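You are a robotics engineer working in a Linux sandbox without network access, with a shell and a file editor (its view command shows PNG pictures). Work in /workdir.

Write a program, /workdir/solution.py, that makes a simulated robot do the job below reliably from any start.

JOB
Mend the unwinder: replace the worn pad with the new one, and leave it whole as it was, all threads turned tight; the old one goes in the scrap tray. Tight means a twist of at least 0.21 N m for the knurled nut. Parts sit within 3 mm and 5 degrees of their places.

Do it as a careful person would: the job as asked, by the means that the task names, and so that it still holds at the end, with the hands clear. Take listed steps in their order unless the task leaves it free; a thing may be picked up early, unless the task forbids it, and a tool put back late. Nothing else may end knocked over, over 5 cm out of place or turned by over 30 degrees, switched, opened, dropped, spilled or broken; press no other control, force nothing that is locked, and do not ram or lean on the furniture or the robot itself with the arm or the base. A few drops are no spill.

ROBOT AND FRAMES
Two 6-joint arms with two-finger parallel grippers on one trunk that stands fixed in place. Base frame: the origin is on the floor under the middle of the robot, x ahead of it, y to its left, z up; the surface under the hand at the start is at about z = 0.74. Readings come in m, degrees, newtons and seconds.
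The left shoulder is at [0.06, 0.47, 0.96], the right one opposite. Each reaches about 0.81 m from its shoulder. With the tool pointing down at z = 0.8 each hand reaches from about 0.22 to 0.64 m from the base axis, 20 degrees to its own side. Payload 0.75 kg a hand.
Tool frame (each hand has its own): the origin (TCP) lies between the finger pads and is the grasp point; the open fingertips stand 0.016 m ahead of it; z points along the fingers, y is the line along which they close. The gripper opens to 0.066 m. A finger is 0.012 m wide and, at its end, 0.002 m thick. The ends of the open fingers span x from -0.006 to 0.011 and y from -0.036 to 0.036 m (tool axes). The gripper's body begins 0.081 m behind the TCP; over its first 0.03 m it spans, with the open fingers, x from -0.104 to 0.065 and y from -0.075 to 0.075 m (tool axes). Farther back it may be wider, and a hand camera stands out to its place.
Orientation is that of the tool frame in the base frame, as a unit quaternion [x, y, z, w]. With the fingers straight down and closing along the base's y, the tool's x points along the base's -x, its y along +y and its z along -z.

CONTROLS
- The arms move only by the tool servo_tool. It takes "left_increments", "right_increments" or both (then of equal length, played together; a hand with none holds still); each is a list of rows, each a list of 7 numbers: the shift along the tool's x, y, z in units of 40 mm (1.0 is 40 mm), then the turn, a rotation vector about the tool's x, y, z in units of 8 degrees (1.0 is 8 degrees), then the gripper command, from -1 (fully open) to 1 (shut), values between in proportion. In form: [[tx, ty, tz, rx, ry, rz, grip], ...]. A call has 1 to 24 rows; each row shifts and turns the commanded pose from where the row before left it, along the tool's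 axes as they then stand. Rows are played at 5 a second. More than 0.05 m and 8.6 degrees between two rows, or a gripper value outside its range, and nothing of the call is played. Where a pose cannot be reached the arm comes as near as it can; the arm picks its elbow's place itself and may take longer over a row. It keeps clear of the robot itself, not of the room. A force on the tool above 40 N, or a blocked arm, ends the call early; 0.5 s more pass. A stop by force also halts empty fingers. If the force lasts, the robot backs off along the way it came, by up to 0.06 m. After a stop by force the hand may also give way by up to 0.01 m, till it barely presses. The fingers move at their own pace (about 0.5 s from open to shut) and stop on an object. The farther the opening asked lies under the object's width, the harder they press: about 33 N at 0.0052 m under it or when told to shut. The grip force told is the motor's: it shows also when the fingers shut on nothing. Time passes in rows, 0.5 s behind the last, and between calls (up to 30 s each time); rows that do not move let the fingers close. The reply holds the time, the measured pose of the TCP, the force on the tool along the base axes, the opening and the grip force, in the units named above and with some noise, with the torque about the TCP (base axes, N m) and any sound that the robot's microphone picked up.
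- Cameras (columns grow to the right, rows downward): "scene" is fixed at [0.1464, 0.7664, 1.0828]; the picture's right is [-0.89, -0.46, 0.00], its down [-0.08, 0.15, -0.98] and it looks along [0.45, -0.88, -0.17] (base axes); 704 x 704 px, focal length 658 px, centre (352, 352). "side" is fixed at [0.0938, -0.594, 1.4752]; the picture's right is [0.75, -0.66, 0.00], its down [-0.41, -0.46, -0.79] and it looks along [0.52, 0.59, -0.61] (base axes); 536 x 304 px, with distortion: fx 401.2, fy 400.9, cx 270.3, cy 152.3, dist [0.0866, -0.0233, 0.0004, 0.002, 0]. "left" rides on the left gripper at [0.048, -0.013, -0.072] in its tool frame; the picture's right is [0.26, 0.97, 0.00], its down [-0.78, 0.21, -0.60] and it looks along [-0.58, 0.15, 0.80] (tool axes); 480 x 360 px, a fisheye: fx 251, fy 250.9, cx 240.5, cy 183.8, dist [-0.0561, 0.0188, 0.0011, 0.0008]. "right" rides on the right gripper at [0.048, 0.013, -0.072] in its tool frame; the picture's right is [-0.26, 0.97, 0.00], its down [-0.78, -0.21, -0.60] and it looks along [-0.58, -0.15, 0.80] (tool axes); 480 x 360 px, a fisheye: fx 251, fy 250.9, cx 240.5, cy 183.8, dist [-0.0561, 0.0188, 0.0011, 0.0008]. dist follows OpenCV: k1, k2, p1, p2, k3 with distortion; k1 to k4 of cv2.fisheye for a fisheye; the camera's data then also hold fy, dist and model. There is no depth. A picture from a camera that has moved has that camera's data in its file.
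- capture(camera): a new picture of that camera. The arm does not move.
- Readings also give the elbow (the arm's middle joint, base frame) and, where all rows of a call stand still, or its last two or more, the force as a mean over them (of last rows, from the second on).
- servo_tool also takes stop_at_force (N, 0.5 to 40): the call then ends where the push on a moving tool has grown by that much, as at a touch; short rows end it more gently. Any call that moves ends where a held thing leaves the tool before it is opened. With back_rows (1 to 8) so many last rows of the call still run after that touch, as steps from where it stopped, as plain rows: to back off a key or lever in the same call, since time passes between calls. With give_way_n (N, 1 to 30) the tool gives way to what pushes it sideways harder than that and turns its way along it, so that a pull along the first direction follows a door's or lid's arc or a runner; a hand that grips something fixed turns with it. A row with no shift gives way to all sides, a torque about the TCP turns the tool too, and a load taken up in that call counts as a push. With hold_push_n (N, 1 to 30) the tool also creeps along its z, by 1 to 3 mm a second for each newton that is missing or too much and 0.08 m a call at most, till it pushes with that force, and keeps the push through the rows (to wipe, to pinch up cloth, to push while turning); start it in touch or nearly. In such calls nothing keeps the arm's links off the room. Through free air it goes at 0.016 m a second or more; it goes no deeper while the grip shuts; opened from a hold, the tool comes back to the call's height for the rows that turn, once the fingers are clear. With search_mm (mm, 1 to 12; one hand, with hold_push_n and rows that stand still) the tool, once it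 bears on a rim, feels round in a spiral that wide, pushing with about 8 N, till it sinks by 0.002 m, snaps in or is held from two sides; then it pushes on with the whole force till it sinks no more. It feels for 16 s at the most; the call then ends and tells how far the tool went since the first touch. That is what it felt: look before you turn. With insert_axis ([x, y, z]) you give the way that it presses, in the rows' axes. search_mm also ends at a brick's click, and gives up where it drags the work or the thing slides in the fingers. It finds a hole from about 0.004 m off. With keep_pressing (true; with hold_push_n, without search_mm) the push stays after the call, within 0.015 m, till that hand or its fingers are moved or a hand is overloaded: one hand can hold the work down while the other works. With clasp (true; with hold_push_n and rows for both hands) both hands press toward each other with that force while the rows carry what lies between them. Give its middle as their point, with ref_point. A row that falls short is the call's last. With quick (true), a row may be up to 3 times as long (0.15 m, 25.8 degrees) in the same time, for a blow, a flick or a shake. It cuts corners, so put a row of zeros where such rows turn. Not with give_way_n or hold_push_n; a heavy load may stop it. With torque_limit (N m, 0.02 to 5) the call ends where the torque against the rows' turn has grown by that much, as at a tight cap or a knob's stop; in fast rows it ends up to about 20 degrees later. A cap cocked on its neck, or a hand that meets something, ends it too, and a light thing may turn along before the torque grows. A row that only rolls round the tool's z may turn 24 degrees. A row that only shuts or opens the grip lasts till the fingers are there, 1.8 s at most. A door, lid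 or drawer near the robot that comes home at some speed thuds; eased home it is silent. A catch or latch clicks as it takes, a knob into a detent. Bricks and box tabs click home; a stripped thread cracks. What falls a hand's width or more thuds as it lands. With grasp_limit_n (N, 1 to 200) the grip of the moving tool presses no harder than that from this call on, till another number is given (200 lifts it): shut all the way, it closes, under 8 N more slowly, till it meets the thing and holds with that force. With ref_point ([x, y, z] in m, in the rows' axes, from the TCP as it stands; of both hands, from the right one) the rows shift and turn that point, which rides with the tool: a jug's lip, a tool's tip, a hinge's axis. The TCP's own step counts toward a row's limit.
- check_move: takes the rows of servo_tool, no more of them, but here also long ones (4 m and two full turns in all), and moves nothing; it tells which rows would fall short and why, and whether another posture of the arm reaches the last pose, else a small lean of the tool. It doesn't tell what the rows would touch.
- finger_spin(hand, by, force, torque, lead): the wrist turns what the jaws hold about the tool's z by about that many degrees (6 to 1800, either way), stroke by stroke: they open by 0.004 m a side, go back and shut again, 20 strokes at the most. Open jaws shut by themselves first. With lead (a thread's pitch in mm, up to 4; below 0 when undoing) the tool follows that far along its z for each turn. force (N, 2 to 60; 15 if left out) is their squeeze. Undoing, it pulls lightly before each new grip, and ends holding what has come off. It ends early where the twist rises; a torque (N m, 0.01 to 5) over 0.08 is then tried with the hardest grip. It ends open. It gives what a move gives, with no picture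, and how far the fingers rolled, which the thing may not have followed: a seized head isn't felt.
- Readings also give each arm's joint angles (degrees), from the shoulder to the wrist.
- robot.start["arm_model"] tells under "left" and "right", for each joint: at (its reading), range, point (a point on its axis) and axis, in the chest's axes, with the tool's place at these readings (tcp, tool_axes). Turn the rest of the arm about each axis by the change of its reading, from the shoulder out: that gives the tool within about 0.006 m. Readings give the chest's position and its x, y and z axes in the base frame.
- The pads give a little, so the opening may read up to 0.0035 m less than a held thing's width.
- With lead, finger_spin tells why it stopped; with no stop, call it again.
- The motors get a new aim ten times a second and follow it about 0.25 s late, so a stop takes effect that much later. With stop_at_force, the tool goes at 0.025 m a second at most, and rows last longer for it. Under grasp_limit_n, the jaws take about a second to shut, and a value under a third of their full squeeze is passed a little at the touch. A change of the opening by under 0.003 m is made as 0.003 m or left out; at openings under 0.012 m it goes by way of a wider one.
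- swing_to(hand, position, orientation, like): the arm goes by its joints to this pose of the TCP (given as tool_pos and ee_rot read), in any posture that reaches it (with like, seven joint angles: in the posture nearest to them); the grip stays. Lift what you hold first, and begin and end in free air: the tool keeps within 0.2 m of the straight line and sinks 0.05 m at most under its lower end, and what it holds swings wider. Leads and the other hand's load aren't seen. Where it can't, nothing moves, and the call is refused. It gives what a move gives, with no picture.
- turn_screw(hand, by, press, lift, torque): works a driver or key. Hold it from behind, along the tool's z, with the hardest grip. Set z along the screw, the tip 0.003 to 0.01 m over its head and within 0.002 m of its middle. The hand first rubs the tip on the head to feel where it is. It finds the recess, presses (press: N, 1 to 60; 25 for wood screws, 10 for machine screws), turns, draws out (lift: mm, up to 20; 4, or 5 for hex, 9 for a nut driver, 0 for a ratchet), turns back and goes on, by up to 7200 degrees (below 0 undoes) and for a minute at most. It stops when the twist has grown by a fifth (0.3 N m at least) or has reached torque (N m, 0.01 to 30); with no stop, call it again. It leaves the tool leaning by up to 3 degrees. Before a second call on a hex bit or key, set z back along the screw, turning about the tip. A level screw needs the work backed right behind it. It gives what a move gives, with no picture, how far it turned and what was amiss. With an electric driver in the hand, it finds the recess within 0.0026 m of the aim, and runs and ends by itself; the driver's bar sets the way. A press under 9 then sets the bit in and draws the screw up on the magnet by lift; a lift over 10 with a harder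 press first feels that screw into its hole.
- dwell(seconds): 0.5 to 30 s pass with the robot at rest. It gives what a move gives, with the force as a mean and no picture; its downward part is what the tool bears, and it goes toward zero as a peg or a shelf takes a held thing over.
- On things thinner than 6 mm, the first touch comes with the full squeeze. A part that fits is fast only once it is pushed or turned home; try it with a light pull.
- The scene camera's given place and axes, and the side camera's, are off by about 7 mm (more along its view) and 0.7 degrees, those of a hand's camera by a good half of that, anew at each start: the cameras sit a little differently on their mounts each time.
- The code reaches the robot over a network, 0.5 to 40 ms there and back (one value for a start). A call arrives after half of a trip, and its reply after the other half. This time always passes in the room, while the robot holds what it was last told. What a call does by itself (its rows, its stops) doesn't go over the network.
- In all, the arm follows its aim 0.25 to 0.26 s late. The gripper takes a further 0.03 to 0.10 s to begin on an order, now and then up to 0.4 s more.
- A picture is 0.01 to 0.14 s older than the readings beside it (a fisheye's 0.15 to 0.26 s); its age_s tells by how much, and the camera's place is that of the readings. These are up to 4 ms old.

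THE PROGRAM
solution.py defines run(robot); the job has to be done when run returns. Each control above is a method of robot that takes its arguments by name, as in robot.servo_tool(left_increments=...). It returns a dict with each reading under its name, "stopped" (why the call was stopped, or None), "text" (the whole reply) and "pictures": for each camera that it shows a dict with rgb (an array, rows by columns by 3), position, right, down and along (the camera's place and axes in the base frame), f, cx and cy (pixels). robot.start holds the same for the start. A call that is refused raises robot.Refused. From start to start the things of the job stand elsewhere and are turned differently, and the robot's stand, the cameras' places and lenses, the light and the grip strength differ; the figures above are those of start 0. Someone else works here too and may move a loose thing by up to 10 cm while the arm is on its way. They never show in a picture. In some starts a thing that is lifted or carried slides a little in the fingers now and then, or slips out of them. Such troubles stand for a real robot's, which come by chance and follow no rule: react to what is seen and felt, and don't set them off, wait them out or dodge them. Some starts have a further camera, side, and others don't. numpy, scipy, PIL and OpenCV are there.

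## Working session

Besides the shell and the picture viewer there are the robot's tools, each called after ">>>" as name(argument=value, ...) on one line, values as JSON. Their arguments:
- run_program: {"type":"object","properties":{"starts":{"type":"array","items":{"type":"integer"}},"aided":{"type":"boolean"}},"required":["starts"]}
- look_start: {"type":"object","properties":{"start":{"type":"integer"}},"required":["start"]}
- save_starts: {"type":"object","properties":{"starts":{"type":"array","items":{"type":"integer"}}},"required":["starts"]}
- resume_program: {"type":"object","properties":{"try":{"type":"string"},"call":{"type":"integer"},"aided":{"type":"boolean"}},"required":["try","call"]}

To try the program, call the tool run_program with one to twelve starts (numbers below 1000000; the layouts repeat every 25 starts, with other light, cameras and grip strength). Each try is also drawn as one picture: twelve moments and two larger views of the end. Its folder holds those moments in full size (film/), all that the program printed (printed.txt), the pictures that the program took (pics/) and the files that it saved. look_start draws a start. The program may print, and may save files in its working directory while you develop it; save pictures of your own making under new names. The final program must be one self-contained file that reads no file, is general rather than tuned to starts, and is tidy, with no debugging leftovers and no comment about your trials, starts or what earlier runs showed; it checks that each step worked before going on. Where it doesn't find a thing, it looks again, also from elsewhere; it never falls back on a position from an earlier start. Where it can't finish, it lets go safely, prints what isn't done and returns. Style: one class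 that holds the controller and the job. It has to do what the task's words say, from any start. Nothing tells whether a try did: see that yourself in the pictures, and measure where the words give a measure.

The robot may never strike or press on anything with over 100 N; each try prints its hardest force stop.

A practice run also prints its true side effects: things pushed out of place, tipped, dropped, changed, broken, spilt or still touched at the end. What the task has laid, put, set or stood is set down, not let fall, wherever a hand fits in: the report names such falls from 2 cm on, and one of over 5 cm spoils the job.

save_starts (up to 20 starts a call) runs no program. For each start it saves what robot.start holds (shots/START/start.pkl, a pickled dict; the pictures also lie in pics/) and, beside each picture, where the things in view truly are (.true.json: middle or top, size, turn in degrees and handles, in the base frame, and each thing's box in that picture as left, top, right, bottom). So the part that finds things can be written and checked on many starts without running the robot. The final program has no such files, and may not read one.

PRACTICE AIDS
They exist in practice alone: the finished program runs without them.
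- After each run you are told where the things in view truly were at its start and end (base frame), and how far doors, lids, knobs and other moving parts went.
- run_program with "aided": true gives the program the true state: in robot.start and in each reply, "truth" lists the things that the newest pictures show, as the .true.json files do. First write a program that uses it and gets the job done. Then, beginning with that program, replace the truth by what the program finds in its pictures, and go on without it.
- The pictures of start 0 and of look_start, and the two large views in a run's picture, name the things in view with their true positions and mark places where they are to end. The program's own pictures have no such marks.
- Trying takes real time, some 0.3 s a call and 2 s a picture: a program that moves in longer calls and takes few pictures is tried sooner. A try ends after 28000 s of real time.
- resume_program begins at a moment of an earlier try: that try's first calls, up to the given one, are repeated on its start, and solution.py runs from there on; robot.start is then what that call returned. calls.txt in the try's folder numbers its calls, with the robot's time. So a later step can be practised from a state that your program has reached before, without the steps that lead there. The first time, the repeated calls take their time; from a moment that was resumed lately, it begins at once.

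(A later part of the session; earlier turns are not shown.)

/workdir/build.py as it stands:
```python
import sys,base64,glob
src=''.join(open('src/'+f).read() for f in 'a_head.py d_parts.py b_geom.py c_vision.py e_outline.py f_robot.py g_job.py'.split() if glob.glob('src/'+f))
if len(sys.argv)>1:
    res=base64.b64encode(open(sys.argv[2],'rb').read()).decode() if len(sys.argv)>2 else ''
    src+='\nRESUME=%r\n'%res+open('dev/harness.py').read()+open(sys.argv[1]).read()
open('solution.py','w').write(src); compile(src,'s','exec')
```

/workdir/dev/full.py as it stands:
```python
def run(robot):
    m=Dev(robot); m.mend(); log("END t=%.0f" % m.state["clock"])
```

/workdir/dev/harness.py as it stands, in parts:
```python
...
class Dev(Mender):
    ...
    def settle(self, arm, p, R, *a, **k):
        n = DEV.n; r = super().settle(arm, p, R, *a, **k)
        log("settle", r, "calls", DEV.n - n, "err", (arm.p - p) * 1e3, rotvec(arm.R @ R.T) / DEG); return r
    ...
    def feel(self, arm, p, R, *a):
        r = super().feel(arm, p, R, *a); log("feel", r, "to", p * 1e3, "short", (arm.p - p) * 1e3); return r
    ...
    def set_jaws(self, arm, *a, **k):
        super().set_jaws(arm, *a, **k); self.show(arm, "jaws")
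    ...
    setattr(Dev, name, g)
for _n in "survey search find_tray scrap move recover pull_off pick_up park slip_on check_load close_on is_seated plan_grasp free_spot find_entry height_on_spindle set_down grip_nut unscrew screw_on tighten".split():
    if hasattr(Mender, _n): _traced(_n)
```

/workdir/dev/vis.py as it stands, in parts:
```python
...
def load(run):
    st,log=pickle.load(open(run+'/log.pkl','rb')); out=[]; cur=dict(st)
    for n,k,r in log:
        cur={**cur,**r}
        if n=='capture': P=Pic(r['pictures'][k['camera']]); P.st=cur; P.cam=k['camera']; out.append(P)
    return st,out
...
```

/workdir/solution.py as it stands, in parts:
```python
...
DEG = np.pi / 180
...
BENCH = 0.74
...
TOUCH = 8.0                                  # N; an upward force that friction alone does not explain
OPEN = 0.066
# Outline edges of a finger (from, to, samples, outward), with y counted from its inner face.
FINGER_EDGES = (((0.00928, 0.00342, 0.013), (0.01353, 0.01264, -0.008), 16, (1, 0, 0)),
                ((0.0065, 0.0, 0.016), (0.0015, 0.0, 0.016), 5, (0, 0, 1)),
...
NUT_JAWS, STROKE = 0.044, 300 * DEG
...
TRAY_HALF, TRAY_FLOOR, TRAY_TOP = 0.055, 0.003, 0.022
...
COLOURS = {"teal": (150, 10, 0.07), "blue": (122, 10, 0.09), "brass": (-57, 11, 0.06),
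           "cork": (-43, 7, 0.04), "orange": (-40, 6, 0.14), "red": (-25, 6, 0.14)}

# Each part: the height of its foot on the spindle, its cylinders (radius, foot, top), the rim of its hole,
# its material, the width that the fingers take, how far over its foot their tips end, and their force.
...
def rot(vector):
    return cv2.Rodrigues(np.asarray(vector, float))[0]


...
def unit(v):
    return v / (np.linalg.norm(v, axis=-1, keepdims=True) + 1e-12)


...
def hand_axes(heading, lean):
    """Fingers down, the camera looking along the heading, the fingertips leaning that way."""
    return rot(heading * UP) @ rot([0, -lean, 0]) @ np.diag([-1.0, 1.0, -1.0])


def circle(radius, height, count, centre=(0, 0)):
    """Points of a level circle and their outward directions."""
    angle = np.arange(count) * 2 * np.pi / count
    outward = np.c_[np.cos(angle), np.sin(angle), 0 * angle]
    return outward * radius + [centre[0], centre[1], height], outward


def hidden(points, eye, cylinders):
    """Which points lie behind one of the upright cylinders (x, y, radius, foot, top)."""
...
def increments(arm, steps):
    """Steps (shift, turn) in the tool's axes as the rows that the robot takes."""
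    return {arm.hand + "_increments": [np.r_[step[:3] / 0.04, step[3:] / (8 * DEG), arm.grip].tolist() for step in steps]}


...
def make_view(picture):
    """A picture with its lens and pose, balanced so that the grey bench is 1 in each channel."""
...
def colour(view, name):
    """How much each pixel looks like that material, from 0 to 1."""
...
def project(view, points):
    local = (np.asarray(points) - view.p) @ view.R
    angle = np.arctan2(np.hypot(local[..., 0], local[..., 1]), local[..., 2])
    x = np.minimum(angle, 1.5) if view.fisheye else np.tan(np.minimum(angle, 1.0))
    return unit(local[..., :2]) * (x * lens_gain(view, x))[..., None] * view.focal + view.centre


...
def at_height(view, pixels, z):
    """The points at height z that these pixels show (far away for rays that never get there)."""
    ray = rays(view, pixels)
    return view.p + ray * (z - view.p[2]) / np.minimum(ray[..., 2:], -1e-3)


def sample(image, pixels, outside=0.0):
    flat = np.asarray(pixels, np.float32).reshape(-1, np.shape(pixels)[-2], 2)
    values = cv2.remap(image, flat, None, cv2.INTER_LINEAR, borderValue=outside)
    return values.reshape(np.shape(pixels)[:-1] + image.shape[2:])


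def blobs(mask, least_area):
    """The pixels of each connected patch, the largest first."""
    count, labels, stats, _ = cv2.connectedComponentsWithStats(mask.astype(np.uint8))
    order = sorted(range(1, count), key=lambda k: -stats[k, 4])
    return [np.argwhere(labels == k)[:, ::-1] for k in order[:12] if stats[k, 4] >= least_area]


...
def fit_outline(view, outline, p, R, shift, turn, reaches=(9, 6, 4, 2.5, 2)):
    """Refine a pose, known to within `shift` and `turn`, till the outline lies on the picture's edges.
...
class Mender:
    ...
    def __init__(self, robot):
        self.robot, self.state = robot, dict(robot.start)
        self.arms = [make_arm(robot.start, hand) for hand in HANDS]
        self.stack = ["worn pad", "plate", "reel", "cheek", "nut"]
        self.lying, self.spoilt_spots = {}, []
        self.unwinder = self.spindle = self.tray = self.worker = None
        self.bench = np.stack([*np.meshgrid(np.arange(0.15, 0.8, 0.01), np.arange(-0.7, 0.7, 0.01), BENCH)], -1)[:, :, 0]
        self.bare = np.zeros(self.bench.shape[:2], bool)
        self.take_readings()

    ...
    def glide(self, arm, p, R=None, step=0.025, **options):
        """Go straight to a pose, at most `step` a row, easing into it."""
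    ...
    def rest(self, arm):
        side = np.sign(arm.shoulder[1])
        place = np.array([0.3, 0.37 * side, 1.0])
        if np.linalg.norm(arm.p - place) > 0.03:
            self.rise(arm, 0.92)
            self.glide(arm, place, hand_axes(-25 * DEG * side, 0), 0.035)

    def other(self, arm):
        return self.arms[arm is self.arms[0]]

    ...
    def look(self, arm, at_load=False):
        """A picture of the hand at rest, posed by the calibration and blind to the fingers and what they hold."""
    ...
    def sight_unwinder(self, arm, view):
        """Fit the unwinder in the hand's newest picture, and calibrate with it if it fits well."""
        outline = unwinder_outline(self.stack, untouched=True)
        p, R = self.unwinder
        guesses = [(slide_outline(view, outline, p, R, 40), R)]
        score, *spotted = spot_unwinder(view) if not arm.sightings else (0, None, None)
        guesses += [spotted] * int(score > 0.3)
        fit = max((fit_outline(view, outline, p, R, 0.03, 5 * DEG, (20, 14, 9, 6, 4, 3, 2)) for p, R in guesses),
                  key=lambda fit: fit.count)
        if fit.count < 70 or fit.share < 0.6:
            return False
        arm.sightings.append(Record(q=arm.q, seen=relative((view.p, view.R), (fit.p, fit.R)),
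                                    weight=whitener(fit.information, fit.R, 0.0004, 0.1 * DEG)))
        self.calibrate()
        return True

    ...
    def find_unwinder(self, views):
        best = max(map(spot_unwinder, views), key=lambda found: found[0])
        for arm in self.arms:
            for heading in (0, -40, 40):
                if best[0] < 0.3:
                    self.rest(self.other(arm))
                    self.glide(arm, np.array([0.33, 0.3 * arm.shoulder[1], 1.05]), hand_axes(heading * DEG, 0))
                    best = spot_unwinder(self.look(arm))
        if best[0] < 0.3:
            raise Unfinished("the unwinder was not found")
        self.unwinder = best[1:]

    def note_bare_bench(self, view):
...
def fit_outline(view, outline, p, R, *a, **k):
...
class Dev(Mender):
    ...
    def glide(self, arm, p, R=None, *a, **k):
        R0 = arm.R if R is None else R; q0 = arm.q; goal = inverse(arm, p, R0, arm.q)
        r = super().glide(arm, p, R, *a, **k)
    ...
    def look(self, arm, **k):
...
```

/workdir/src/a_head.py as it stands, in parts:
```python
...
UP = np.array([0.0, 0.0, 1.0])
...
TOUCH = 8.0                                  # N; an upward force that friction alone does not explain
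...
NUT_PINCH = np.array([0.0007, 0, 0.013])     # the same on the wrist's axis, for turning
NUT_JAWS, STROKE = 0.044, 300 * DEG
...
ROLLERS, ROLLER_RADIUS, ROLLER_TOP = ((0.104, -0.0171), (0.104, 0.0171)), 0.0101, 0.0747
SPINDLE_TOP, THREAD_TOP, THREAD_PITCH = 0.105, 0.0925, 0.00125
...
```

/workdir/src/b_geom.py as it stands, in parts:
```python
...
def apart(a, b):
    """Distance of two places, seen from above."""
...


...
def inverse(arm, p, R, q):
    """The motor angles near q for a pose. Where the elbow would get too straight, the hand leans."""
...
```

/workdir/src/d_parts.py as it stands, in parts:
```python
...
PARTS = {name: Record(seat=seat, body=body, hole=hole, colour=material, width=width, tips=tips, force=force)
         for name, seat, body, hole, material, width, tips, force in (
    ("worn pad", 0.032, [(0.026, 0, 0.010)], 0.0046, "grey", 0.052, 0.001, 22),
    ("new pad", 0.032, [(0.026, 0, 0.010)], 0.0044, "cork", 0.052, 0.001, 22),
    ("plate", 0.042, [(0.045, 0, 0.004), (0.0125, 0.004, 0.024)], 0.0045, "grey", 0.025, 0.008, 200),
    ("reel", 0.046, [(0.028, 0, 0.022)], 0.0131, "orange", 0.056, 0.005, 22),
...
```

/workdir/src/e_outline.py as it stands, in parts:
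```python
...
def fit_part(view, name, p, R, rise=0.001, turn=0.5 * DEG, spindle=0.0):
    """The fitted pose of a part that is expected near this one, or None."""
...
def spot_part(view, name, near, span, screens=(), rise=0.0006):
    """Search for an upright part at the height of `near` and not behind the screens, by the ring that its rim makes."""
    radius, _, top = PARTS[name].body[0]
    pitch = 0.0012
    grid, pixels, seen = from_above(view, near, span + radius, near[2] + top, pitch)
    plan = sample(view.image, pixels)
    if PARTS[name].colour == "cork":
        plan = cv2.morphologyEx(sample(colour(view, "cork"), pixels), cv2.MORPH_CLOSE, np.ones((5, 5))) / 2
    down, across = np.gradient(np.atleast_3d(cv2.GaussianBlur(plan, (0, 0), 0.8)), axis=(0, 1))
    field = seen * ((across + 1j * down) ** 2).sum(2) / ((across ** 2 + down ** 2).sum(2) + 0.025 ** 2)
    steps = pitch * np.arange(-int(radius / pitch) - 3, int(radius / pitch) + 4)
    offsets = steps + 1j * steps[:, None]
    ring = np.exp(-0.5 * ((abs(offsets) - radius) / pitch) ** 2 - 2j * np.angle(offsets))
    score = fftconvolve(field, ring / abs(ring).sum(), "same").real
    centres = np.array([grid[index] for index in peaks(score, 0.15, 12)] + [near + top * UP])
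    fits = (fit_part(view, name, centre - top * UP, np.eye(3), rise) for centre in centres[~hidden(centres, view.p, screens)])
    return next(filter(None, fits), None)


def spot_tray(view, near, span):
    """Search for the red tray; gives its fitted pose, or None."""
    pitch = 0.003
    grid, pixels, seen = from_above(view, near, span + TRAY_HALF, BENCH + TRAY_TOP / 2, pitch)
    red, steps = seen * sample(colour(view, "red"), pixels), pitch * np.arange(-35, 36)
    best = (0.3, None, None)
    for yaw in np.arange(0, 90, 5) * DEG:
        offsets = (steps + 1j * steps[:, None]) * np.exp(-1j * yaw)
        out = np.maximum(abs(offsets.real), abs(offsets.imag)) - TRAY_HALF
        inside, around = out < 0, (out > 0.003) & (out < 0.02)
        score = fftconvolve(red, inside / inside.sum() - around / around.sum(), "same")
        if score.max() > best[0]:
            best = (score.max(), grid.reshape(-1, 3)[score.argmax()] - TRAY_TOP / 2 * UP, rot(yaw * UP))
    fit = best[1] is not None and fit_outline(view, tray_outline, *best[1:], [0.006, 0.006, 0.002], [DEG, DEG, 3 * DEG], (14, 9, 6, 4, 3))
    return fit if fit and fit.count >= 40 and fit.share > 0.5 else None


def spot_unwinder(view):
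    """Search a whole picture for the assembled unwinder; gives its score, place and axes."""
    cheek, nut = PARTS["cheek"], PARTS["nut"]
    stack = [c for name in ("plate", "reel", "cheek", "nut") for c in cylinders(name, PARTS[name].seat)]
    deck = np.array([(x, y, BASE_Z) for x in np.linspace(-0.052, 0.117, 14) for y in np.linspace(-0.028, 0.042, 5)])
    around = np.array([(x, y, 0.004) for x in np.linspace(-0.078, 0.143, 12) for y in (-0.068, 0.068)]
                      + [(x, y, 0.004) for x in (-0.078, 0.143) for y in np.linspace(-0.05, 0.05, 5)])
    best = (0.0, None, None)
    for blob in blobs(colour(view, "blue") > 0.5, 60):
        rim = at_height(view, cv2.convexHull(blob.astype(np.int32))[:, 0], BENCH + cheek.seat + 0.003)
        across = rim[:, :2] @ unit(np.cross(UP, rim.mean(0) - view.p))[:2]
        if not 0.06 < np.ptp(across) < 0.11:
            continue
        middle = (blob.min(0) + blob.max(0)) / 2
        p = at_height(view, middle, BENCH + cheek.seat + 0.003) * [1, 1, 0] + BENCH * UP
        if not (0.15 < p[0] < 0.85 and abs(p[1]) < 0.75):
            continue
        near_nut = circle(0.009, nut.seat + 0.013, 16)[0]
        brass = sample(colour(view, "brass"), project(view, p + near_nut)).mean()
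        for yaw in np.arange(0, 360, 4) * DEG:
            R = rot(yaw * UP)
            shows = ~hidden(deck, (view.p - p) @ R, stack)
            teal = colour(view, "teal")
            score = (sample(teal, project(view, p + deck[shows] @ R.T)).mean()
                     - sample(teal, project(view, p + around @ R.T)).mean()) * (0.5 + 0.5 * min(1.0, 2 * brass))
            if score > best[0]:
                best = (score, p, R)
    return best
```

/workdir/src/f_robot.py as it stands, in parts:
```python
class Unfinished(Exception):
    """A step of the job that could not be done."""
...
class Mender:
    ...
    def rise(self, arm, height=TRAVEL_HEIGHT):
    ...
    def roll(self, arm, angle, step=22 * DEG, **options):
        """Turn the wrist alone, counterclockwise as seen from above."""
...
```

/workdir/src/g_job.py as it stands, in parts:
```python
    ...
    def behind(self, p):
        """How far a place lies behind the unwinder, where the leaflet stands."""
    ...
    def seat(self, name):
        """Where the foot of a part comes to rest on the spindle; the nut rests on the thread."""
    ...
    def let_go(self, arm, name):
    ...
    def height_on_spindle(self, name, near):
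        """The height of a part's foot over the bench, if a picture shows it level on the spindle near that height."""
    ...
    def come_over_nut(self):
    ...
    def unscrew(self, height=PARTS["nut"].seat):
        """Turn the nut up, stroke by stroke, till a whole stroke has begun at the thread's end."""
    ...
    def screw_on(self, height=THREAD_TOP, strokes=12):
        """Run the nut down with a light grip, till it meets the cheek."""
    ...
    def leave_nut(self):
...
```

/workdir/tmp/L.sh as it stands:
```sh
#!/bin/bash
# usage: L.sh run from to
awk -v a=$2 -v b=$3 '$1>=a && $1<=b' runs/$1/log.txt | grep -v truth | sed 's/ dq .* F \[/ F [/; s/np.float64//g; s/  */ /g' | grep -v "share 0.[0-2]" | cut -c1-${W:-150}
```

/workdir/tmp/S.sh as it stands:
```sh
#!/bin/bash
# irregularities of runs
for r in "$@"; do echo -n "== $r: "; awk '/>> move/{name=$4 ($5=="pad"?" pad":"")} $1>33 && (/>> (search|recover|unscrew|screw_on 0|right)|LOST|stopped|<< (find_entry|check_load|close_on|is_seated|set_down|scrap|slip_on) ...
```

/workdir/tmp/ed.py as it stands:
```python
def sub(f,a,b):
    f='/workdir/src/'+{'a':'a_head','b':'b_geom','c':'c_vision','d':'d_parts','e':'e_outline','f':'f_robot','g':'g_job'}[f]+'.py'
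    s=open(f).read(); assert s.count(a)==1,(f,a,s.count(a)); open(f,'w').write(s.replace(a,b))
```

```bash
cd /workdir && tmp/S.sh runs/025_* | cut -c1-1500; df -h /workdir | tail -1
```

```text
== runs/025_start43: [nut] 129 LOST stopped in row 5 (left hand): the held thing left the tool; t;[nut] 129 recover nut t=178;[nut] 647 END t=793; twist: G 30 26 17 11 20 27 42 39 40 48 
== runs/025_start44: [plate] 387 search plate t=467;[plate] 439 settle False calls 12 err [ 0.16 -1.42 0.98] [-0.2 -0.32 -0.01];[nut] 686 settle False calls 12 err [0.71 0.24 0.86] [-0.73 -0.42 0.68];[nut] 703 END t=816; twist: G 34 33 40 38 41 43 41 
== runs/025_start45: [reel] 410 check_load False;[reel] 430 slip_on False;[nut] 661 END t=806; twist: G 23 31 26 28 32 34 34 35 39 45 44 
== runs/025_start47: [cheek] 494 settle False calls 12 err [ 0.77 -0.31 1.95] [-0.03 -0.48 -0.14];[nut] 548 settle False calls 12 err [-0.18 -0.8 0.98] [-0.13 -0.38 -0.39];[nut] 665 END t=797; twist: G 31 42 40 46 
== runs/025_start48: [nut] 544 find_entry False;[nut] 556 find_entry False;[nut] 676 END t=808; twist: G 27 26 30 26 27 30 33 32 32 40 36 44 45 
== runs/025_start49: [] 55 settle False calls 12 err [-0.5 0.02 -0.49] [ 0.1 0.12 -0.03];[cheek] 187 LOST stopped in row 8 (left hand): the force on the tool passed it;[cheek] 187 recover cheek t=241;[reel] 468 check_load False;[reel] 488 slip_on False;[nut] 732 END t=881; twist: G 29 30 36 31 31 33 36 38 40 41 47 
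== runs/025_start51: [] 40 settle False calls 5 err [0.38 0.98 6.56] [ 0.83 -0.77 0.07];[] 96 settle False calls 12 err [-0.26 -0.04 0.08] [0.07 0.35 0.25];[] 117 settle False calls 8 err [-2.09 -2.57 -5.14] [-0.62 0.53 0.14];[] 140 settle False calls 8 err [-2.94 -1.23 -6.93] [-0.28 0.59 0.03];[reel] 247 settle False calls 12 err [ 0.07 -0.33 -1.34] [-0.3 0.04 -0.21];[nut] 587 settle False calls 12 err [-1.3 -1.18 -0.62] [-0.02 0.45 -0.03];[nut] 652 settle False calls 6 err [ 1.53 -0.22 5.06] [ 0.39 -0.09 0.07];[nut] 653 servo_tool {'grasp_limit_n': 15} stopped stopped in row 1 (right h;[nut] 749 settle False calls 4 err [-0.71 0.64 -5.12] [-0.02 0.65 0.06];[nut] 775 END t=917; twist: G 28 30 28 16 6 20 26 29 33 36 38 40 37 39 43 46 
== runs/025_start52: [worn pad] 303 check_load False;[new pad] 349 find_entry False;[nut] 528 find_entry False;[nut] 660 END t=773; twist: G 25 27 30 30 32 36 35 38 38 42 42 47 
== runs/025_start53: [] 94 settle False calls 6 err [-1.05 1.58 -5.37] [ 0.96 0.89 -0.24];[nut] 545 find_entry False;[nut] 558 find_entry False;[nut] 570 find_entry False;[nut] 605 settle False calls 6 err [-0.79 1.11 -6.68] [ 0.32 -0.02 0.22];[nut] 643 settle False calls 12 err [ 0.94 -1.14 5.49] [-0.27 -0.26 0.22];[nut] 732 END t=879; twist: G 26 30 25 29 30 29 33 36 38 41 42 47 
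== runs/025_start54: [nut] 540 find_entry False;[nut] 666 END t=811; twist: G 28 22 17 12 25 30 32 34 35 41 43 49 
== runs/025_start56: [nut] 545 find_entry False;[nut] 558 find_entry False;[nut] 576 find_entry False;[nut] 589 find_entry False;[nut] 700 END t=800; twist: G 18 22 16 25 39 35 42 45 37 
== runs/025_start59: [reel] 197 LOST stopped in row 8 (left hand): the held thing left the tool; t;[reel] 197 recover reel t=248;[new pad] 381 settle False calls 12 err [ 0.13 -0.82 1.74] [-0.12 -0.15 -0.47];[nut] 688 END t=796; twist: G 20 14 14 28 34 33 33 31 40 43 42 
/dev/vda        252G  2.6G   79G   4% /
```

```bash
cd /workdir && W=190 tmp/L.sh 025_start49 168 200; echo; W=230 tmp/L.sh 025_start51 644 665
```

```text
168 feel False to [431.24 68.94 745.78] short [ 0.96 -1.92 13.01]
169 jaws left p [432.52 66.72 758.88] z [ 7.79 -7.81 -56.22] q [47.19 47.56 76.13 -1.82 45.83 4.9 ] F [1.0, -0.5, -1.9] T [0.17, 0.14, 0.01] op 0.0563 0.0
170 glide l [432.52 66.72 793.88] err [-0.49 -0.11 -1.2 ] [0.2 0.3 0.08] F [-0.6, -0.4, -5.9]
170 << set_down True
172 fit v172_0.jpg fit_part n 86 share 0.90 p [431.36 67.39 740.05] moved [ 0.06 -0.31 0.05] [-0.32 -0.12 -0. ]
172 << park True
172 << move None
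172 >> move cheek left g t=222
172 >> pull_off cheek t=222
173 jaws left p [433.03 66.39 794.73] z [ 7.86 -7.65 -56.24] q [47.23 43.84 75.53 -2. 50.24 5.1 ] F [5.0, -5.4, -5.1] T [0.15, 0.18, 0.01] op 0.0503 0.1
174 glide l [433.03 66.39 888. ] err [-2.66 0.19 -2.56] [-0.03 0.13 -0.47] F [0.8, -0.5, -5.9]
175 glide l [537.03 149.55 888. ] err [ 0.35 1.35 -0.13] [-0.43 -0.04 0.62] F [-11.5, 7.2, -0.1]
176 glide l [537.03 149.55 868. ] err [ 1.74 -2.03 1.84] [-0.09 -0.17 -0.47] F [1.7, -1.1, 4.0]
177 settle True calls 2 err [-0.85 -0.43 1.2 ] [ 0.36 0.58 -0.42]
179 fit v179_0.jpg sight_spindle n 62 share 0.86 p [536.17 150.18 740.02] moved [-0.75 0.19 0.52] [-0.05 -0.08 0.02]
179 >> close_on left cheek [536.17 150.18 808.02] -0.5914196892742383 0.20943951023931956 t=231
180 glide l [537.17 149.51 847.54] err [-0.25 -0.55 0.63] [ 0.14 0.09 -0.05] F [1.4, -0.9, 3.7]
180 settle True calls 1 err [-0.25 -0.55 0.63] [ 0.14 0.09 -0.05]
181 press p [536.74 148.83 840.21] moved [-0.18 -0.13 -7.96] lag [-0.26 -0.31 -2.69] F [-0.4, 0.5, 2.7]
182 press p [536.97 149.64 837.39] moved [ 0.22 0.81 -2.83] lag [-0.12 0.32 -0.23] F [-9.3, 5.1, 0.9]
183 press p [538.82 149.6 833.37] moved [ 1.85 -0.04 -4.02] lag [1.65 0.1 1.03] F [-1.0, 1.3, 2.3]
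183 feel True to [537.17 149.51 832.34] short [1.65 0.1 1.03]
185 settle True calls 2 err [-0.09 -0.18 0.52] [ 0.02 -0.37 -0.21]
186 jaws left p [537.5 149.41 831.96] z [ 10.31 -6.7 -55.96] q [33.69 44.6 66.46 -1.42 57.22 4.27] F [4.7, -3.3, -0.1] T [0.14, 0.19, -0.04] op 0.0222 33.1
186 << close_on True
187 LOST stopped in row 8 (left hand): the force on the tool passed its limit at 51 N (the readings are from after the stop); the commanded pose is now the measured one | clock: 240.7 / left
187 >> recover cheek t=241
188 jaws left p [535.47 149.8 861.08] z [ 9.35 -6.26 -56.18] q [33.71 42.78 63.86 -1.21 62.72 3.98] F [1.9, -0.8, -0.3] T [-0.04, -0.18, 0.0] op 0.0503 0.1
189 glide l [535.47 149.8 896.08] err [-1.65 0.47 0.43] [ 0.07 0.13 -0. ] F [0.9, -0.1, -5.6]
189 >> is_seated cheek t=244
189 >> height_on_spindle cheek 0.06799999999999995 t=244
191 fit v191_0.jpg fit_part n 72 share 1.00 p [536.06 149.85 809.4 ] moved [-0.11 -0.33 1.38] [ 0.1 0.51 -0. ]
191 << height_on_spindle 0.06944745824210519
191 << is_seated True
191 << recover None
191 >> pull_off cheek t=245
192 jaws left p [533.82 150.27 896.5 ] z [ 9.22 -6.19 -56.21] q [33.77 40.47 61.11 -1.21 67.93 4.02] F [1.9, -0.8, -5.6] T [-0.1, -0.24, 0.0] op 0.0503 0.0
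193 glide l [537.17 149.51 888. ] err [1.07 0.28 2.7 ] [-0.28 -0.38 0.06] F [1.5, -0.9, 3.1]
194 glide l [537.17 149.51 868. ] err [ 0.16 -0.2 0.53] [ 0.07 -0.29 0.11] F [2.1, -0.2, 3.2]
194 settle True calls 1 err [ 0.16 -0.2 0.53] [ 0.07 -0.29 0.11]
196 fit v196_0.jpg sight_spindle n 64 share 0.94 p [536.11 150.01 740.11] moved [-0.8 0.01 0.61] [-0.01 -0.08 0.09]
196 >> close_on left cheek [536.11 150.01 808.11] -0.5913478610817559 0.20943951023931956 t=249
197 glide l [537.12 149.33 847.63] err [ 0.13 -0.08 1.16] [-0.04 0.23 -0.31] F [1.7, -1.6, 3.3]
197 settle True calls 1 err [ 0.13 -0.08 1.16] [-0.04 0.23 -0.31]
198 press p [537.87 149.58 842.75] moved [ 0.62 0.33 -6.04] lag [ 0.67 0.3 -0.58] F [2.3, -1.5, 2.9]
199 press p [537.55 149.39 837.45] moved [-0.32 -0.19 -5.3 ] lag [ 0.39 0.09 -0.43] F [2.1, -1.3, 2.8]
200 press p [537.96 149.48 832.03] moved [ 0.41 0.09 -5.42] lag [ 0.84 0.15 -0.4 ] F [1.3, -1.9, 4.1]
200 feel True to [537.12 149.33 832.43] short [ 0.84 0.15 -0.4 ]
200 settle True calls 0 err [0.84 0.15 0.6 ] [ 0.24 -0.06 0.25]

644 >> height_on_spindle nut 0.09115810437382893 t=757
646 fit v646_0.jpg fit_part n 87 share 0.91 p [496.31 -65.16 831.73] moved [0.95 0.65 1.31] [-0.04 0.88 0. ]
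646 << height_on_spindle 0.09074668358064308
647 glide r [494.68 -65.97 848.02] err [-0.63 -1.59 -6.14] [-0.64 0.29 0.4 ] F [8.0, 6.6, 1.5]
648 glide r [494.68 -65.97 848.02] err [0.83 1.78 4.05] [ 0.39 -0.22 -0.19] F [2.5, 2.7, -3.5]
651 glide r [494.68 -65.97 848.02] err [-2.28 -0.39 -7.85] [-0.48 0.43 0.13] F [18.3, 16.4, -1.6]
652 glide r [494.68 -65.97 848.02] err [ 1.53 -0.22 5.06] [ 0.39 -0.09 0.07] F [7.7, 6.4, -3.7]
652 settle False calls 6 err [ 1.53 -0.22 5.06] [ 0.39 -0.09 0.07]
653 servo_tool {'grasp_limit_n': 15} stopped stopped in row 1 (right hand): the held thing left the tool; the commanded pose is now the measured one | clock: 766.4 / right joints allow a turn about the tool's z of: [320.0, -20.0] 
653 jaws right p [498.25 -65.56 863.35] z [ 0.79 1.02 -57.28] q [ 42.88 62.22 25.12 -0.4 90.62 -148.79] F [-4.7, -3.6, -0.2] T [-0.06, -0.11, 0.01] op 0.001 0.0
653 << grip_nut 0.09074668358064308
654 press p [498.38 -65.54 861.03] moved [ 0.13 0.02 -2.32] lag [ 0.13 0.02 -0.32] F [11.4, 10.8, 8.6]
656 >> grip_nut 0.08970501691397642 2.6179938779914944 t=772
657 jaws right p [499.28 -66.25 860.84] z [ 1.02 1.33 -57.27] q [ 42.73 61.52 26.99 -0.28 89.07 151. ] F [-0.4, 0.1, -0.1] T [0.23, -0.1, 0.0] op 0.0441 0.2
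658 >> height_on_spindle nut 0.08970501691397642 t=777
660 fit v660_0.jpg fit_part n 68 share 0.94 p [495.81 -65.51 831.04] moved [0.45 0.3 2.06] [-0.47 1.27 0. ]
660 << height_on_spindle 0.09107134402131167
663 glide r [494.68 -65.97 848.34] err [-0.53 0.05 -2.15] [-0.22 0.09 0.05] F [16.8, 14.7, -1.7]
665 glide r [494.68 -65.97 848.34] err [-1.74 -1.04 -2.78] [-0.18 0.21 0.02] F [-14.3, -12.6, 0.3]
```

```bash
cd /workdir && awk '$1>=108 && $1<=142' runs/025_start51/log.txt | grep -E "glide|settle|jaws" | sed 's/  */ /g' | cut -c1-260
```

```text
110 glide r [494.72 -66.75 848.22] err [ 2.44 -1.45 11.11] [ 0.7 -0.6 -0.49] dq [-0.13 -0.62 -1.16 -0.28 0.86 0.48] qerr [-0.3 -1.47 0.79 0.11 -0.23 0.19] F [1.2, 0.6, -4.1]
111 glide r [494.72 -66.75 848.22] err [-1.76 2.22 -0.78] [ 0.02 -0.26 0.42] dq [ 0.3 1.47 -0.79 -0.11 0.23 -0.19] qerr [ 0.33 -0.3 0.75 -0.16 -0.65 -0.09] F [-0.3, -0.9, 2.2]
114 glide r [494.72 -66.75 848.22] err [-0.52 -0.75 -7.73] [-0.27 0.59 -0.21] dq [-0.28 -0.8 2.57 0.12 -1.42 0.09] qerr [-0.09 0.85 -0.21 0.21 -0.02 0.12] F [15.5, 13.6, -2.2]
115 glide r [494.72 -66.75 848.22] err [-0.55 -1.24 -1.94] [-0.35 0.19 0.14] dq [ 0.09 -0.85 0.21 -0.21 0.02 -0.12] qerr [-0.01 0.05 0.28 -0.13 0.05 -0.15] F [-1.2, -1.6, -4.6]
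117 settle False calls 8 err [-2.09 -2.57 -5.14] [-0.62 0.53 0.14]
118 jaws right p [493.42 -69.1 844.88] z [ -0.54 -0.71 -57.29] q [ 43.06 63.1 26.89 -0.73 90.11 151.22] F [-6.2, -6.6, 2.9] T [0.19, -0.2, 0.04] op 0.029 33.1
120 jaws right p [492.83 -66.32 843.37] z [ -0.13 -0.22 -57.3 ] q [ 43.28 62.59 28.18 -0.71 88.69 -148.44] F [-3.3, -2.5, -1.3] T [0.0, -0.09, -0.03] op 0.0441 0.1
124 glide r [494.72 -66.75 848.64] err [1.82 3.43 7.29] [ 1.17 -0.83 -0.38] dq [-0.03 -0.18 -0.47 0.29 -0.28 0.23] qerr [ 0.03 -0.78 0.17 0.3 -0.79 0.41] F [12.9, 12.7, -1.4]
125 glide r [494.72 -66.75 848.64] err [-0.68 -1.85 -5.07] [-0.72 0.5 0.41] dq [-0.03 0.78 -0.17 -0.3 0.79 -0.41] qerr [-0.02 0.82 -0.66 -0.2 0.69 -0.44] F [-11.2, -10.2, 0.0]
126 glide r [494.72 -66.75 848.64] err [-0.68 -0.79 -1.38] [ 0.11 -0.04 -0.18] dq [ 0.02 -0.82 0.66 0.2 -0.69 0.44] qerr [-0.03 -0.86 1.97 0.06 -1.21 0.15] F [18.5, 16.4, -1.8]
126 settle True calls 3 err [-0.68 -0.79 -1.38] [ 0.11 -0.04 -0.18]
127 jaws right p [493.27 -67.72 847.16] z [ -0.01 0.08 -57.3 ] q [ 43.09 61.62 29.38 -0.51 88.17 151.55] F [-7.5, -7.1, -5.1] T [-0.04, -0.24, 0.04] op 0.0283 33.3
129 jaws right p [493.65 -67.31 846.59] z [ -0.11 0.18 -57.3 ] q [ 43.06 61.92 28.9 -0.42 88.36 -148.17] F [18.6, 16.0, -1.1] T [-0.21, 0.12, -0.04] op 0.0444 0.0
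134 glide r [494.72 -66.75 849.82] err [ 1.13 -0.33 1.56] [-0.06 -0.24 -0.05] dq [ 0.13 1. -3.23 -0.17 2.08 0.07] qerr [-0.03 0.1 -0.49 -0.21 0.26 0.02] F [-14.0, -12.6, 0.0]
136 glide r [494.72 -66.75 849.82] err [ -0.34 -0.15 -10.23] [-0.22 0.36 -0.23] dq [ 0.01 -0.34 2.43 0.13 -1.53 0.29] qerr [-0.02 0.74 0.49 0.09 -0.82 0.21] F [17.0, 16.2, -2.0]
137 glide r [494.72 -66.75 849.82] err [-0.29 0.5 3.66] [-0.13 0.08 0.14] dq [ 0.02 -0.74 -0.49 -0.09 0.82 -0.21] qerr [ 0.07 0.48 -1.66 -0.04 1.32 -0.07] F [7.4, 6.4, -3.2]
140 glide r [494.72 -66.75 849.82] err [-2.94 -1.23 -6.93] [-0.28 0.59 0.03] dq [-0.08 -0.52 2.33 0.25 -1.04 0.07] qerr [ 0.04 -0.47 2.26 0.2 -1.17 0.01] F [17.0, 17.3, -1.4]
140 settle False calls 8 err [-2.94 -1.23 -6.93] [-0.28 0.59 0.03]
141 jaws right p [493.02 -69.43 842.59] z [ -0.57 -0.21 -57.29] q [ 42.93 62.13 29.23 -0.34 88.41 151.29] F [13.7, 11.4, -0.2] T [-0.16, 0.2, 0.03] op 0.0269 33.0
```

```bash
cd /workdir && for r in runs/021_* runs/025_*; do grep -B1 "<< grip_nut" $r/log.txt | grep jaws | awk '{print $(NF-1), int($NF/20)}'; done | awk '{printf "%.3f %d\n",$1,$2}' | sort | uniq -c; for r in runs/025_*; do grep -B3 "<< grip_nut" $r/log.txt | grep settle | sed 's/.*err \[//; s/\].*//' | awk '{printf "%d\n", $3+100.5}' ; done | sort -n | uniq -c | awk '{printf "%d:%d ", $2-100,$1}'; echo; awk 'length>120{print FILENAME": "FNR": "length}' src/*.py
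```

```text
      1 0.000 1
      1 0.001 0
      3 0.027 1
     11 0.028 0
    188 0.028 1
    153 0.029 0
     85 0.029 1
-7:2 -5:3 -1:75 0:78 1:63 2:2 5:2 
src/b_geom.py: 119: 122
src/e_outline.py: 101: 126
src/e_outline.py: 118: 138
src/f_robot.py: 20: 121
src/g_job.py: 101: 122
src/g_job.py: 123: 122
```

```bash
cd /workdir && PYTHONPATH=tmp python3 - <<'EOF'
from ed import sub
sub('g','''            self.settle(arm, p, R, 0.0008)
            self.set_jaws(arm, 0, PARTS[name].force)
            if -0.005 < arm.opening - PARTS[name].width < 0.002:
''','''            self.settle(arm, p, R, 0.0008)
            if self.grips(arm, name, PARTS[name].force):
''')
sub('g','''    def close_on(self, arm, name, foot, heading, lean):
''','''    def grips(self, arm, name, force):
        """Shut the fingers; tells whether they have stopped at the width of that part."""
        self.set_jaws(arm, 0, force)
        return -0.005 < arm.opening - PARTS[name].width < 0.002

    def close_on(self, arm, name, foot, heading, lean):
''')
sub('g','''        if self.close_on(arm, name, self.seat(name), *grasp):
            self.stack.remove(name)
            if name != "nut" or self.comes_off(arm):
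                self.rise(arm)
            else:
                self.let_go(arm, name)
                self.stack.append(name)
                self.screw_on(strokes=1)
                self.unscrew(THREAD_TOP - THREAD_PITCH)

    def comes_off(self, arm):
        """Try with a light pull whether the part in the hand is free."""
        start = arm.p
        self.feel(arm, start + 0.012 * UP, arm.R, 1.5 * TOUCH)
        return arm.p[2] > start[2] + 0.004
''','''        if not self.close_on(arm, name, self.seat(name), *grasp):
            return
        self.stack.remove(name)
        if self.comes_off(arm):
            self.rise(arm)
            return
        self.let_go(arm, name)
        self.stack.append(name)
        if name == "nut":
            self.screw_on(strokes=1)
            self.unscrew(THREAD_TOP - THREAD_PITCH)

    def comes_off(self, arm):
        """Draw the part in the hand up the spindle with a light pull; take it down again if it does not come free."""
        start, R = arm.p, arm.R
        free = start + self.spindle + SPINDLE_TOP * UP - self.seat(arm.load.name)
        for _ in range(2 if arm.load.name == "nut" else 6):
            self.feel(arm, free + 0.006 * UP, R, 1.5 * TOUCH)
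            if arm.p[2] > free[2] - 0.004:
                return True
        self.feel(arm, start - 0.001 * UP, R)
        return False
''')
sub('g','''        self.set_jaws(arm, NUT_JAWS)
        if apart(arm.p, self.spindle) > 0.007:
            self.leave_nut()
            self.come_over_nut()
        self.roll(arm, arm.spin * (inverse(arm, arm.p, R, np.r_[arm.q[:5], arm.spin * turn])[5] - arm.q[5]))
        measured = self.height_on_spindle("nut", height)
        height = np.clip(measured or height, PARTS["nut"].seat, THREAD_TOP)
        self.settle(arm, self.spindle + (height + 0.005) * UP - R @ NUT_PINCH, R, 0.0008, 0.008)
        self.set_jaws(arm, 0, force)
        return height
''','''        for _ in range(8):
            self.set_jaws(arm, NUT_JAWS)
            if apart(arm.p, self.spindle) > 0.007:
                self.leave_nut()
                self.come_over_nut()
            self.roll(arm, arm.spin * (inverse(arm, arm.p, R, np.r_[arm.q[:5], arm.spin * turn])[5] - arm.q[5]))
            height = np.clip(self.height_on_spindle("nut", height) or height, PARTS["nut"].seat, THREAD_TOP)
            p = self.spindle + (height + 0.005) * UP - R @ NUT_PINCH
            self.settle(arm, p, R, 0.0008, 0.008)
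            if arm.p[2] < p[2] + 0.0035 and self.grips(arm, "nut", force):
                return height
        raise Unfinished("the fingers find no hold on the nut")
''')
EOF
grep -n "200" src/*.py | cut -c1-160; grep -h "stopped" runs/021_start9/log.txt | cut -c1-200
```

```text
src/d_parts.py:8:    ("plate", 0.042, [(0.045, 0, 0.004), (0.0125, 0.004, 0.024)], 0.0045, "grey", 0.025, 0.008, 200),
src/d_parts.py:10:    ("cheek", 0.068, [(0.042, 0, 0.004), (0.012, 0.004, 0.017)], 0.0044, "blue", 0.024, 0.0058, 200),
src/d_parts.py:11:    ("nut", 0.085, [(0.0143, 0, 0.015)], 0.0045, "brass", 0.030, 0.002, 200))}
src/f_robot.py:141:    def set_jaws(self, arm, opening, force=200):
src/g_job.py:415:            height = self.grip_nut(height, -STROKE / 2, 200)
src/g_job.py:427:            height = self.grip_nut(height, STROKE / 2, 15 if stroke_number else 200)
src/g_job.py:442:                height, readings = self.grip_nut(seat, 40 * DEG, 200), []
337 servo_tool {} stopped stopped in row 1 (right hand): the force on the tool passed its limit at 47 N (the readings are from after the stop); the commanded pose is now the measured one | clock: 406.
681 servo_tool {'torque_limit': 0.15} stopped stopped in row 5 (left hand): the torque grew by the amount asked; the commanded pose is now the measured one | clock: 797.9 / left joints allow a turn ab
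```

```bash
cd /workdir && PYTHONPATH=tmp python3 - <<'EOF'
from ed import sub
import re
sub('a','''OPEN = 0.066
''','''OPEN = 0.066
LIGHT, GENTLE, FIRM = 15, 22, 200            # N; limits of the grip, the last of which lifts it
''')
s=open('src/d_parts.py').read()
s=s.replace(', 22),',', GENTLE),').replace(', 200)',', FIRM)')
open('src/d_parts.py','w').write(s)
sub('f','force=200','force=FIRM')
sub('g','-STROKE / 2, 200','-STROKE / 2, FIRM')
sub('g','15 if stroke_number else 200','LIGHT if stroke_number else FIRM')
sub('g','40 * DEG, 200','40 * DEG, FIRM')
sub('b','''    return {arm.hand + "_increments": [np.r_[step[:3] / 0.04, step[3:] / (8 * DEG), arm.grip].tolist() for step in steps]}
''','''    rows = [np.r_[step[:3] / 0.04, step[3:] / (8 * DEG), arm.grip].tolist() for step in steps]
    return {arm.hand + "_increments": rows}
''')
sub('e','''    fits = (fit_part(view, name, centre - top * UP, np.eye(3), rise) for centre in centres[~hidden(centres, view.p, screens)])
    return next(filter(None, fits), None)
''','''    feet = centres[~hidden(centres, view.p, screens)] - top * UP
    return next(filter(None, (fit_part(view, name, foot, np.eye(3), rise) for foot in feet)), None)
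''')
sub('e','''    best = (0.3, None, None)
    for yaw in np.arange(0, 90, 5) * DEG:''','''    guesses = []
    for yaw in np.arange(0, 90, 5) * DEG:''')
sub('e','''        if score.max() > best[0]:
            best = (score.max(), grid.reshape(-1, 3)[score.argmax()] - TRAY_TOP / 2 * UP, rot(yaw * UP))
    fit = best[1] is not None and fit_outline(view, tray_outline, *best[1:], [0.006, 0.006, 0.002], [DEG, DEG, 3 * DEG], (14, 9, 6, 4, 3))
    return fit if fit and fit.count >= 40 and fit.share > 0.5 else None
''','''        guesses.append((score.max(), grid.reshape(-1, 3)[score.argmax()] - TRAY_TOP / 2 * UP, rot(yaw * UP)))
    score, p, R = best_guess(guesses)
    if score <= LIKELY:
        return None
    fit = fit_outline(view, tray_outline, p, R, [0.006, 0.006, 0.002], [DEG, DEG, 3 * DEG], (14, 9, 6, 4, 3))
    return fit if fit.count >= 40 and fit.share > 0.5 else None
''')
sub('e','''def spot_tray(view, near, span):
''','''def best_guess(guesses):
    """Of these guesses (score, place, axes), the one with the highest score."""
    return max(guesses, key=lambda guess: guess[0], default=(0.0, None, None))


def spot_tray(view, near, span):
''')
s=open('src/e_outline.py').read()
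i=s.index('    best = (0.0, None, None)\n    for blob')
s=s[:i]+'''    teal, height, guesses = colour(view, "teal"), BENCH + cheek.seat + 0.003, []
    for blob in blobs(colour(view, "blue") > 0.5, 60):
        rim = at_height(view, cv2.convexHull(blob.astype(np.int32))[:, 0], height)
        width = np.ptp(rim @ unit(np.cross(UP, rim.mean(0) - view.p)))
        p = np.r_[at_height(view, (blob.min(0) + blob.max(0)) / 2, height)[:2], BENCH]
        if not (0.06 < width < 0.11 and 0.15 < p[0] < 0.85 and abs(p[1]) < 0.75):
            continue
        brass = sample(colour(view, "brass"), project(view, p + circle(0.009, nut.seat + 0.013, 16)[0])).mean()
        for yaw in np.arange(0, 360, 4) * DEG:
            R = rot(yaw * UP)
            on, off = (sample(teal, project(view, p + points @ R.T)).mean()
                       for points in (deck[~hidden(deck, (view.p - p) @ R, stack)], around))
            guesses.append(((on - off) * min(1.0, 0.5 + brass), p, R))
    return best_guess(guesses)
'''
open('src/e_outline.py','w').write(s)
sub('a','''           "cork": (-43, 7, 0.04), "orange": (-40, 6, 0.14), "red": (-25, 6, 0.14)}
''','''           "cork": (-43, 7, 0.04), "orange": (-40, 6, 0.14), "red": (-25, 6, 0.14)}
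LIKELY = 0.3                                 # the match of colours from which a guess is worth a fit
''')
sub('f','''        guesses += [spotted] * int(score > 0.3)
''','''        if score > LIKELY:
            guesses.append(spotted)
''')
sub('g','''        best = max(map(spot_unwinder, views), key=lambda found: found[0])
        for arm in self.arms:
            for heading in (0, -40, 40):
                if best[0] < 0.3:
                    self.rest(self.other(arm))
                    self.glide(arm, np.array([0.33, 0.3 * arm.shoulder[1], 1.05]), hand_axes(heading * DEG, 0))
                    best = spot_unwinder(self.look(arm))
        if best[0] < 0.3:
            raise Unfinished("the unwinder was not found")
        self.unwinder = best[1:]
''','''        score, *self.unwinder = best_guess(map(spot_unwinder, views))
        for arm in self.arms:
            for heading in (0, -40, 40):
                if score < LIKELY:
                    self.rest(self.other(arm))
                    self.glide(arm, np.array([0.33, 0.3 * arm.shoulder[1], 1.05]), hand_axes(heading * DEG, 0))
                    score, *self.unwinder = spot_unwinder(self.look(arm))
        if score < LIKELY:
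            raise Unfinished("the unwinder was not found")
''')
sub('f','''        self.bench = np.stack([*np.meshgrid(np.arange(0.15, 0.8, 0.01), np.arange(-0.7, 0.7, 0.01), BENCH)], -1)[:, :, 0]
''','''        self.bench = np.stack(np.meshgrid(np.arange(0.15, 0.8, 0.01), np.arange(-0.7, 0.7, 0.01), BENCH), -1)[:, :, 0]
''')
EOF
awk 'length>120{print FILENAME": "FNR": "length}' src/*.py; python3 build.py && cp solution.py tmp/new_sol.py && cat bak/src_025/{a_head,d_parts,b_geom,c_vision,e_outline,f_robot,g_job}.py > tmp/old_sol.py && cat > tmp/cmp.py <<'EOF'
import pickle,sys,numpy as np
sys.path.insert(0,'tmp')
import old_sol as O,new_sol as N
for s in range(0,40,3):
    st=pickle.load(open(f'shots/{s}/start.pkl','rb'))
    out=[]
    for c,p in st['pictures'].items():
        a,b=O.spot_unwinder(O.make_view(p)),N.spot_unwinder(N.make_view(p))
        t,u=(M.spot_tray(M.make_view(p),np.array([.5,0,.74]),.5) for M in (O,N))
        out.append((c,round(float(a[0]),2),round(float(b[0]),2),None if a[1] is None else float(np.abs(a[1]-b[1]).max()+np.abs(a[2]-b[2]).max()),bool(t),bool(u),float(abs(t.p-u.p).max()) if t and u else None))
    print(s,out)
EOF
python3 tmp/cmp.py; python3 -m pyflakes solution.py 2>&1 | head
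```

```text
src/g_job.py: 100: 122
src/g_job.py: 122: 122
0 [('scene', 0.89, 0.89, 0.0, False, False, None), ('right', 0.0, 0.0, None, False, False, None), ('left', 0.41, 0.41, 0.0, False, False, None), ('side', 0.8, 0.8, 0.0, True, True, 0.0)]
3 [('scene', 0.86, 0.86, 0.0, True, True, 0.0), ('right', 0.0, 0.0, None, True, True, 0.0), ('left', 0.12, 0.12, 0.0, False, False, None), ('side', 0.87, 0.87, 0.0, True, True, 0.0)]
6 [('scene', 0.8, 0.8, 0.0, True, True, 0.0), ('right', 0.0, 0.0, None, True, True, 0.0), ('left', 0.75, 0.75, 0.0, False, False, None), ('side', 0.94, 0.94, 0.0, True, True, 0.0)]
9 [('scene', 0.78, 0.78, 0.0, True, True, 0.0), ('right', 0.0, 0.0, None, False, False, None), ('left', 0.84, 0.84, 0.0, False, False, None), ('side', 0.53, 0.53, 0.0, True, True, 0.0)]
12 [('scene', 1.0, 1.0, 0.0, False, False, None), ('right', 0.0, 0.0, None, True, True, 0.0), ('left', 0.46, 0.46, 0.0, False, False, None), ('side', 0.94, 0.94, 0.0, True, True, 0.0)]
15 [('scene', 0.98, 0.98, 0.0, True, True, 0.0), ('right', 0.0, 0.0, None, True, True, 0.0), ('left', 0.6, 0.6, 0.0, False, False, None), ('side', 0.32, 0.32, 0.0, True, True, 0.0)]
18 [('scene', 0.72, 0.72, 0.0, True, True, 0.0), ('right', 0.0, 0.0, None, True, True, 0.0), ('left', 0.76, 0.76, 0.0, False, False, None), ('side', 0.9, 0.9, 0.0, True, True, 0.0)]
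21 [('scene', 0.82, 0.82, 0.0, True, True, 0.0), ('right', 0.0, 0.0, None, True, True, 0.0), ('left', 0.57, 0.57, 0.0, False, False, None), ('side', 0.7, 0.7, 0.0, True, True, 0.0)]
24 [('scene', 0.78, 0.78, 0.0, True, True, 0.0), ('right', 0.0, 0.0, None, True, True, 0.0), ('left', 0.35, 0.35, 0.0, False, False, None), ('side', 0.83, 0.83, 0.0, True, True, 0.0)]
27 [('scene', 0.84, 0.84, 0.0, True, True, 0.0), ('right', 0.0, 0.0, None, True, True, 0.0), ('left', 0.39, 0.39, 0.0, False, False, None), ('side', 0.7, 0.7, 0.0, True, True, 0.0)]
30 [('scene', 1.0, 1.0, 0.0, True, True, 0.0), ('right', 0.0, 0.0, None, True, True, 0.0), ('left', 0.04, 0.04, 0.0, False, False, None), ('side', 0.76, 0.76, 0.0, True, True, 0.0)]
33 [('scene', 0.99, 0.99, 0.0, True, True, 0.0), ('right', 0.0, 0.0, None, True, True, 0.0), ('left', 0.73, 0.73, 0.0, True, True, 0.0), ('side', 0.83, 0.83, 0.0, True, True, 0.0)]
36 [('scene', 0.98, 0.98, 0.0, True, True, 0.0), ('right', 0.0, 0.0, None, True, True, 0.0), ('left', 0.01, 0.01, 0.0, False, False, None), ('side', 0.77, 0.77, 0.0, True, True, 0.0)]
39 [('scene', 0.86, 0.86, 0.0, True, True, 0.0), ('right', 0.0, 0.0, None, True, True, 0.0), ('left', 0.88, 0.88, 0.0, False, False, None), ('side', 0.97, 0.97, 0.0, True, True, 0.0)]
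python3.13: No module named pyflakes
```

```bash
cd /workdir && PYTHONPATH=tmp python3 - <<'EOF'
from ed import sub
sub('g','''        own += [(x, y, ROLLER_RADIUS, ROLLER_TOP) for x, y in ROLLERS] + [(0, 0, 0.02, 0.032), (0, 0, 0.005, SPINDLE_TOP)]
''','''        own += [(x, y, ROLLER_RADIUS, ROLLER_TOP) for x, y in ROLLERS]
        own += [(0, 0, 0.02, POST_TOP), (0, 0, 0.005, SPINDLE_TOP)]
''')
sub('a','''SPINDLE_TOP, THREAD_TOP, THREAD_PITCH = 0.105, 0.0925, 0.00125
''','''POST_TOP, SPINDLE_TOP, THREAD_TOP, THREAD_PITCH = 0.032, 0.105, 0.0925, 0.00125
''')
sub('e','spindle = (0, 0, 0.0055, 0.032, SPINDLE_TOP)','spindle = (0, 0, 0.0055, POST_TOP, SPINDLE_TOP)')
sub('e','BASE_Z + 0.001, 0.032), spindle]','BASE_Z + 0.001, POST_TOP), spindle]')
sub('g','''                  10 * (reach - 0.55), 2 * (0.39 - reach), 10 * (0.29 - self.bench[..., 0]), 10 * self.behind(self.bench),
                  10 * (other - 0.57) if shared else 0.3 * (0.64 - other)]
''','''                  10 * (reach - 0.55), 2 * (0.39 - reach), 10 * (0.29 - self.bench[..., 0]),
                  10 * self.behind(self.bench), 10 * (other - 0.57) if shared else 0.3 * (0.64 - other)]
''')
EOF
sed -i 's/"survey search find_tray/"comes_off survey search find_tray/' dev/harness.py; sed -i 's/<< (find_entry|/<< (comes_off|find_entry|/' tmp/S.sh
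awk 'length>120{print FILENAME": "FNR": "length}' src/*.py; python3 build.py dev/full.py
```

```text
(no output)
```

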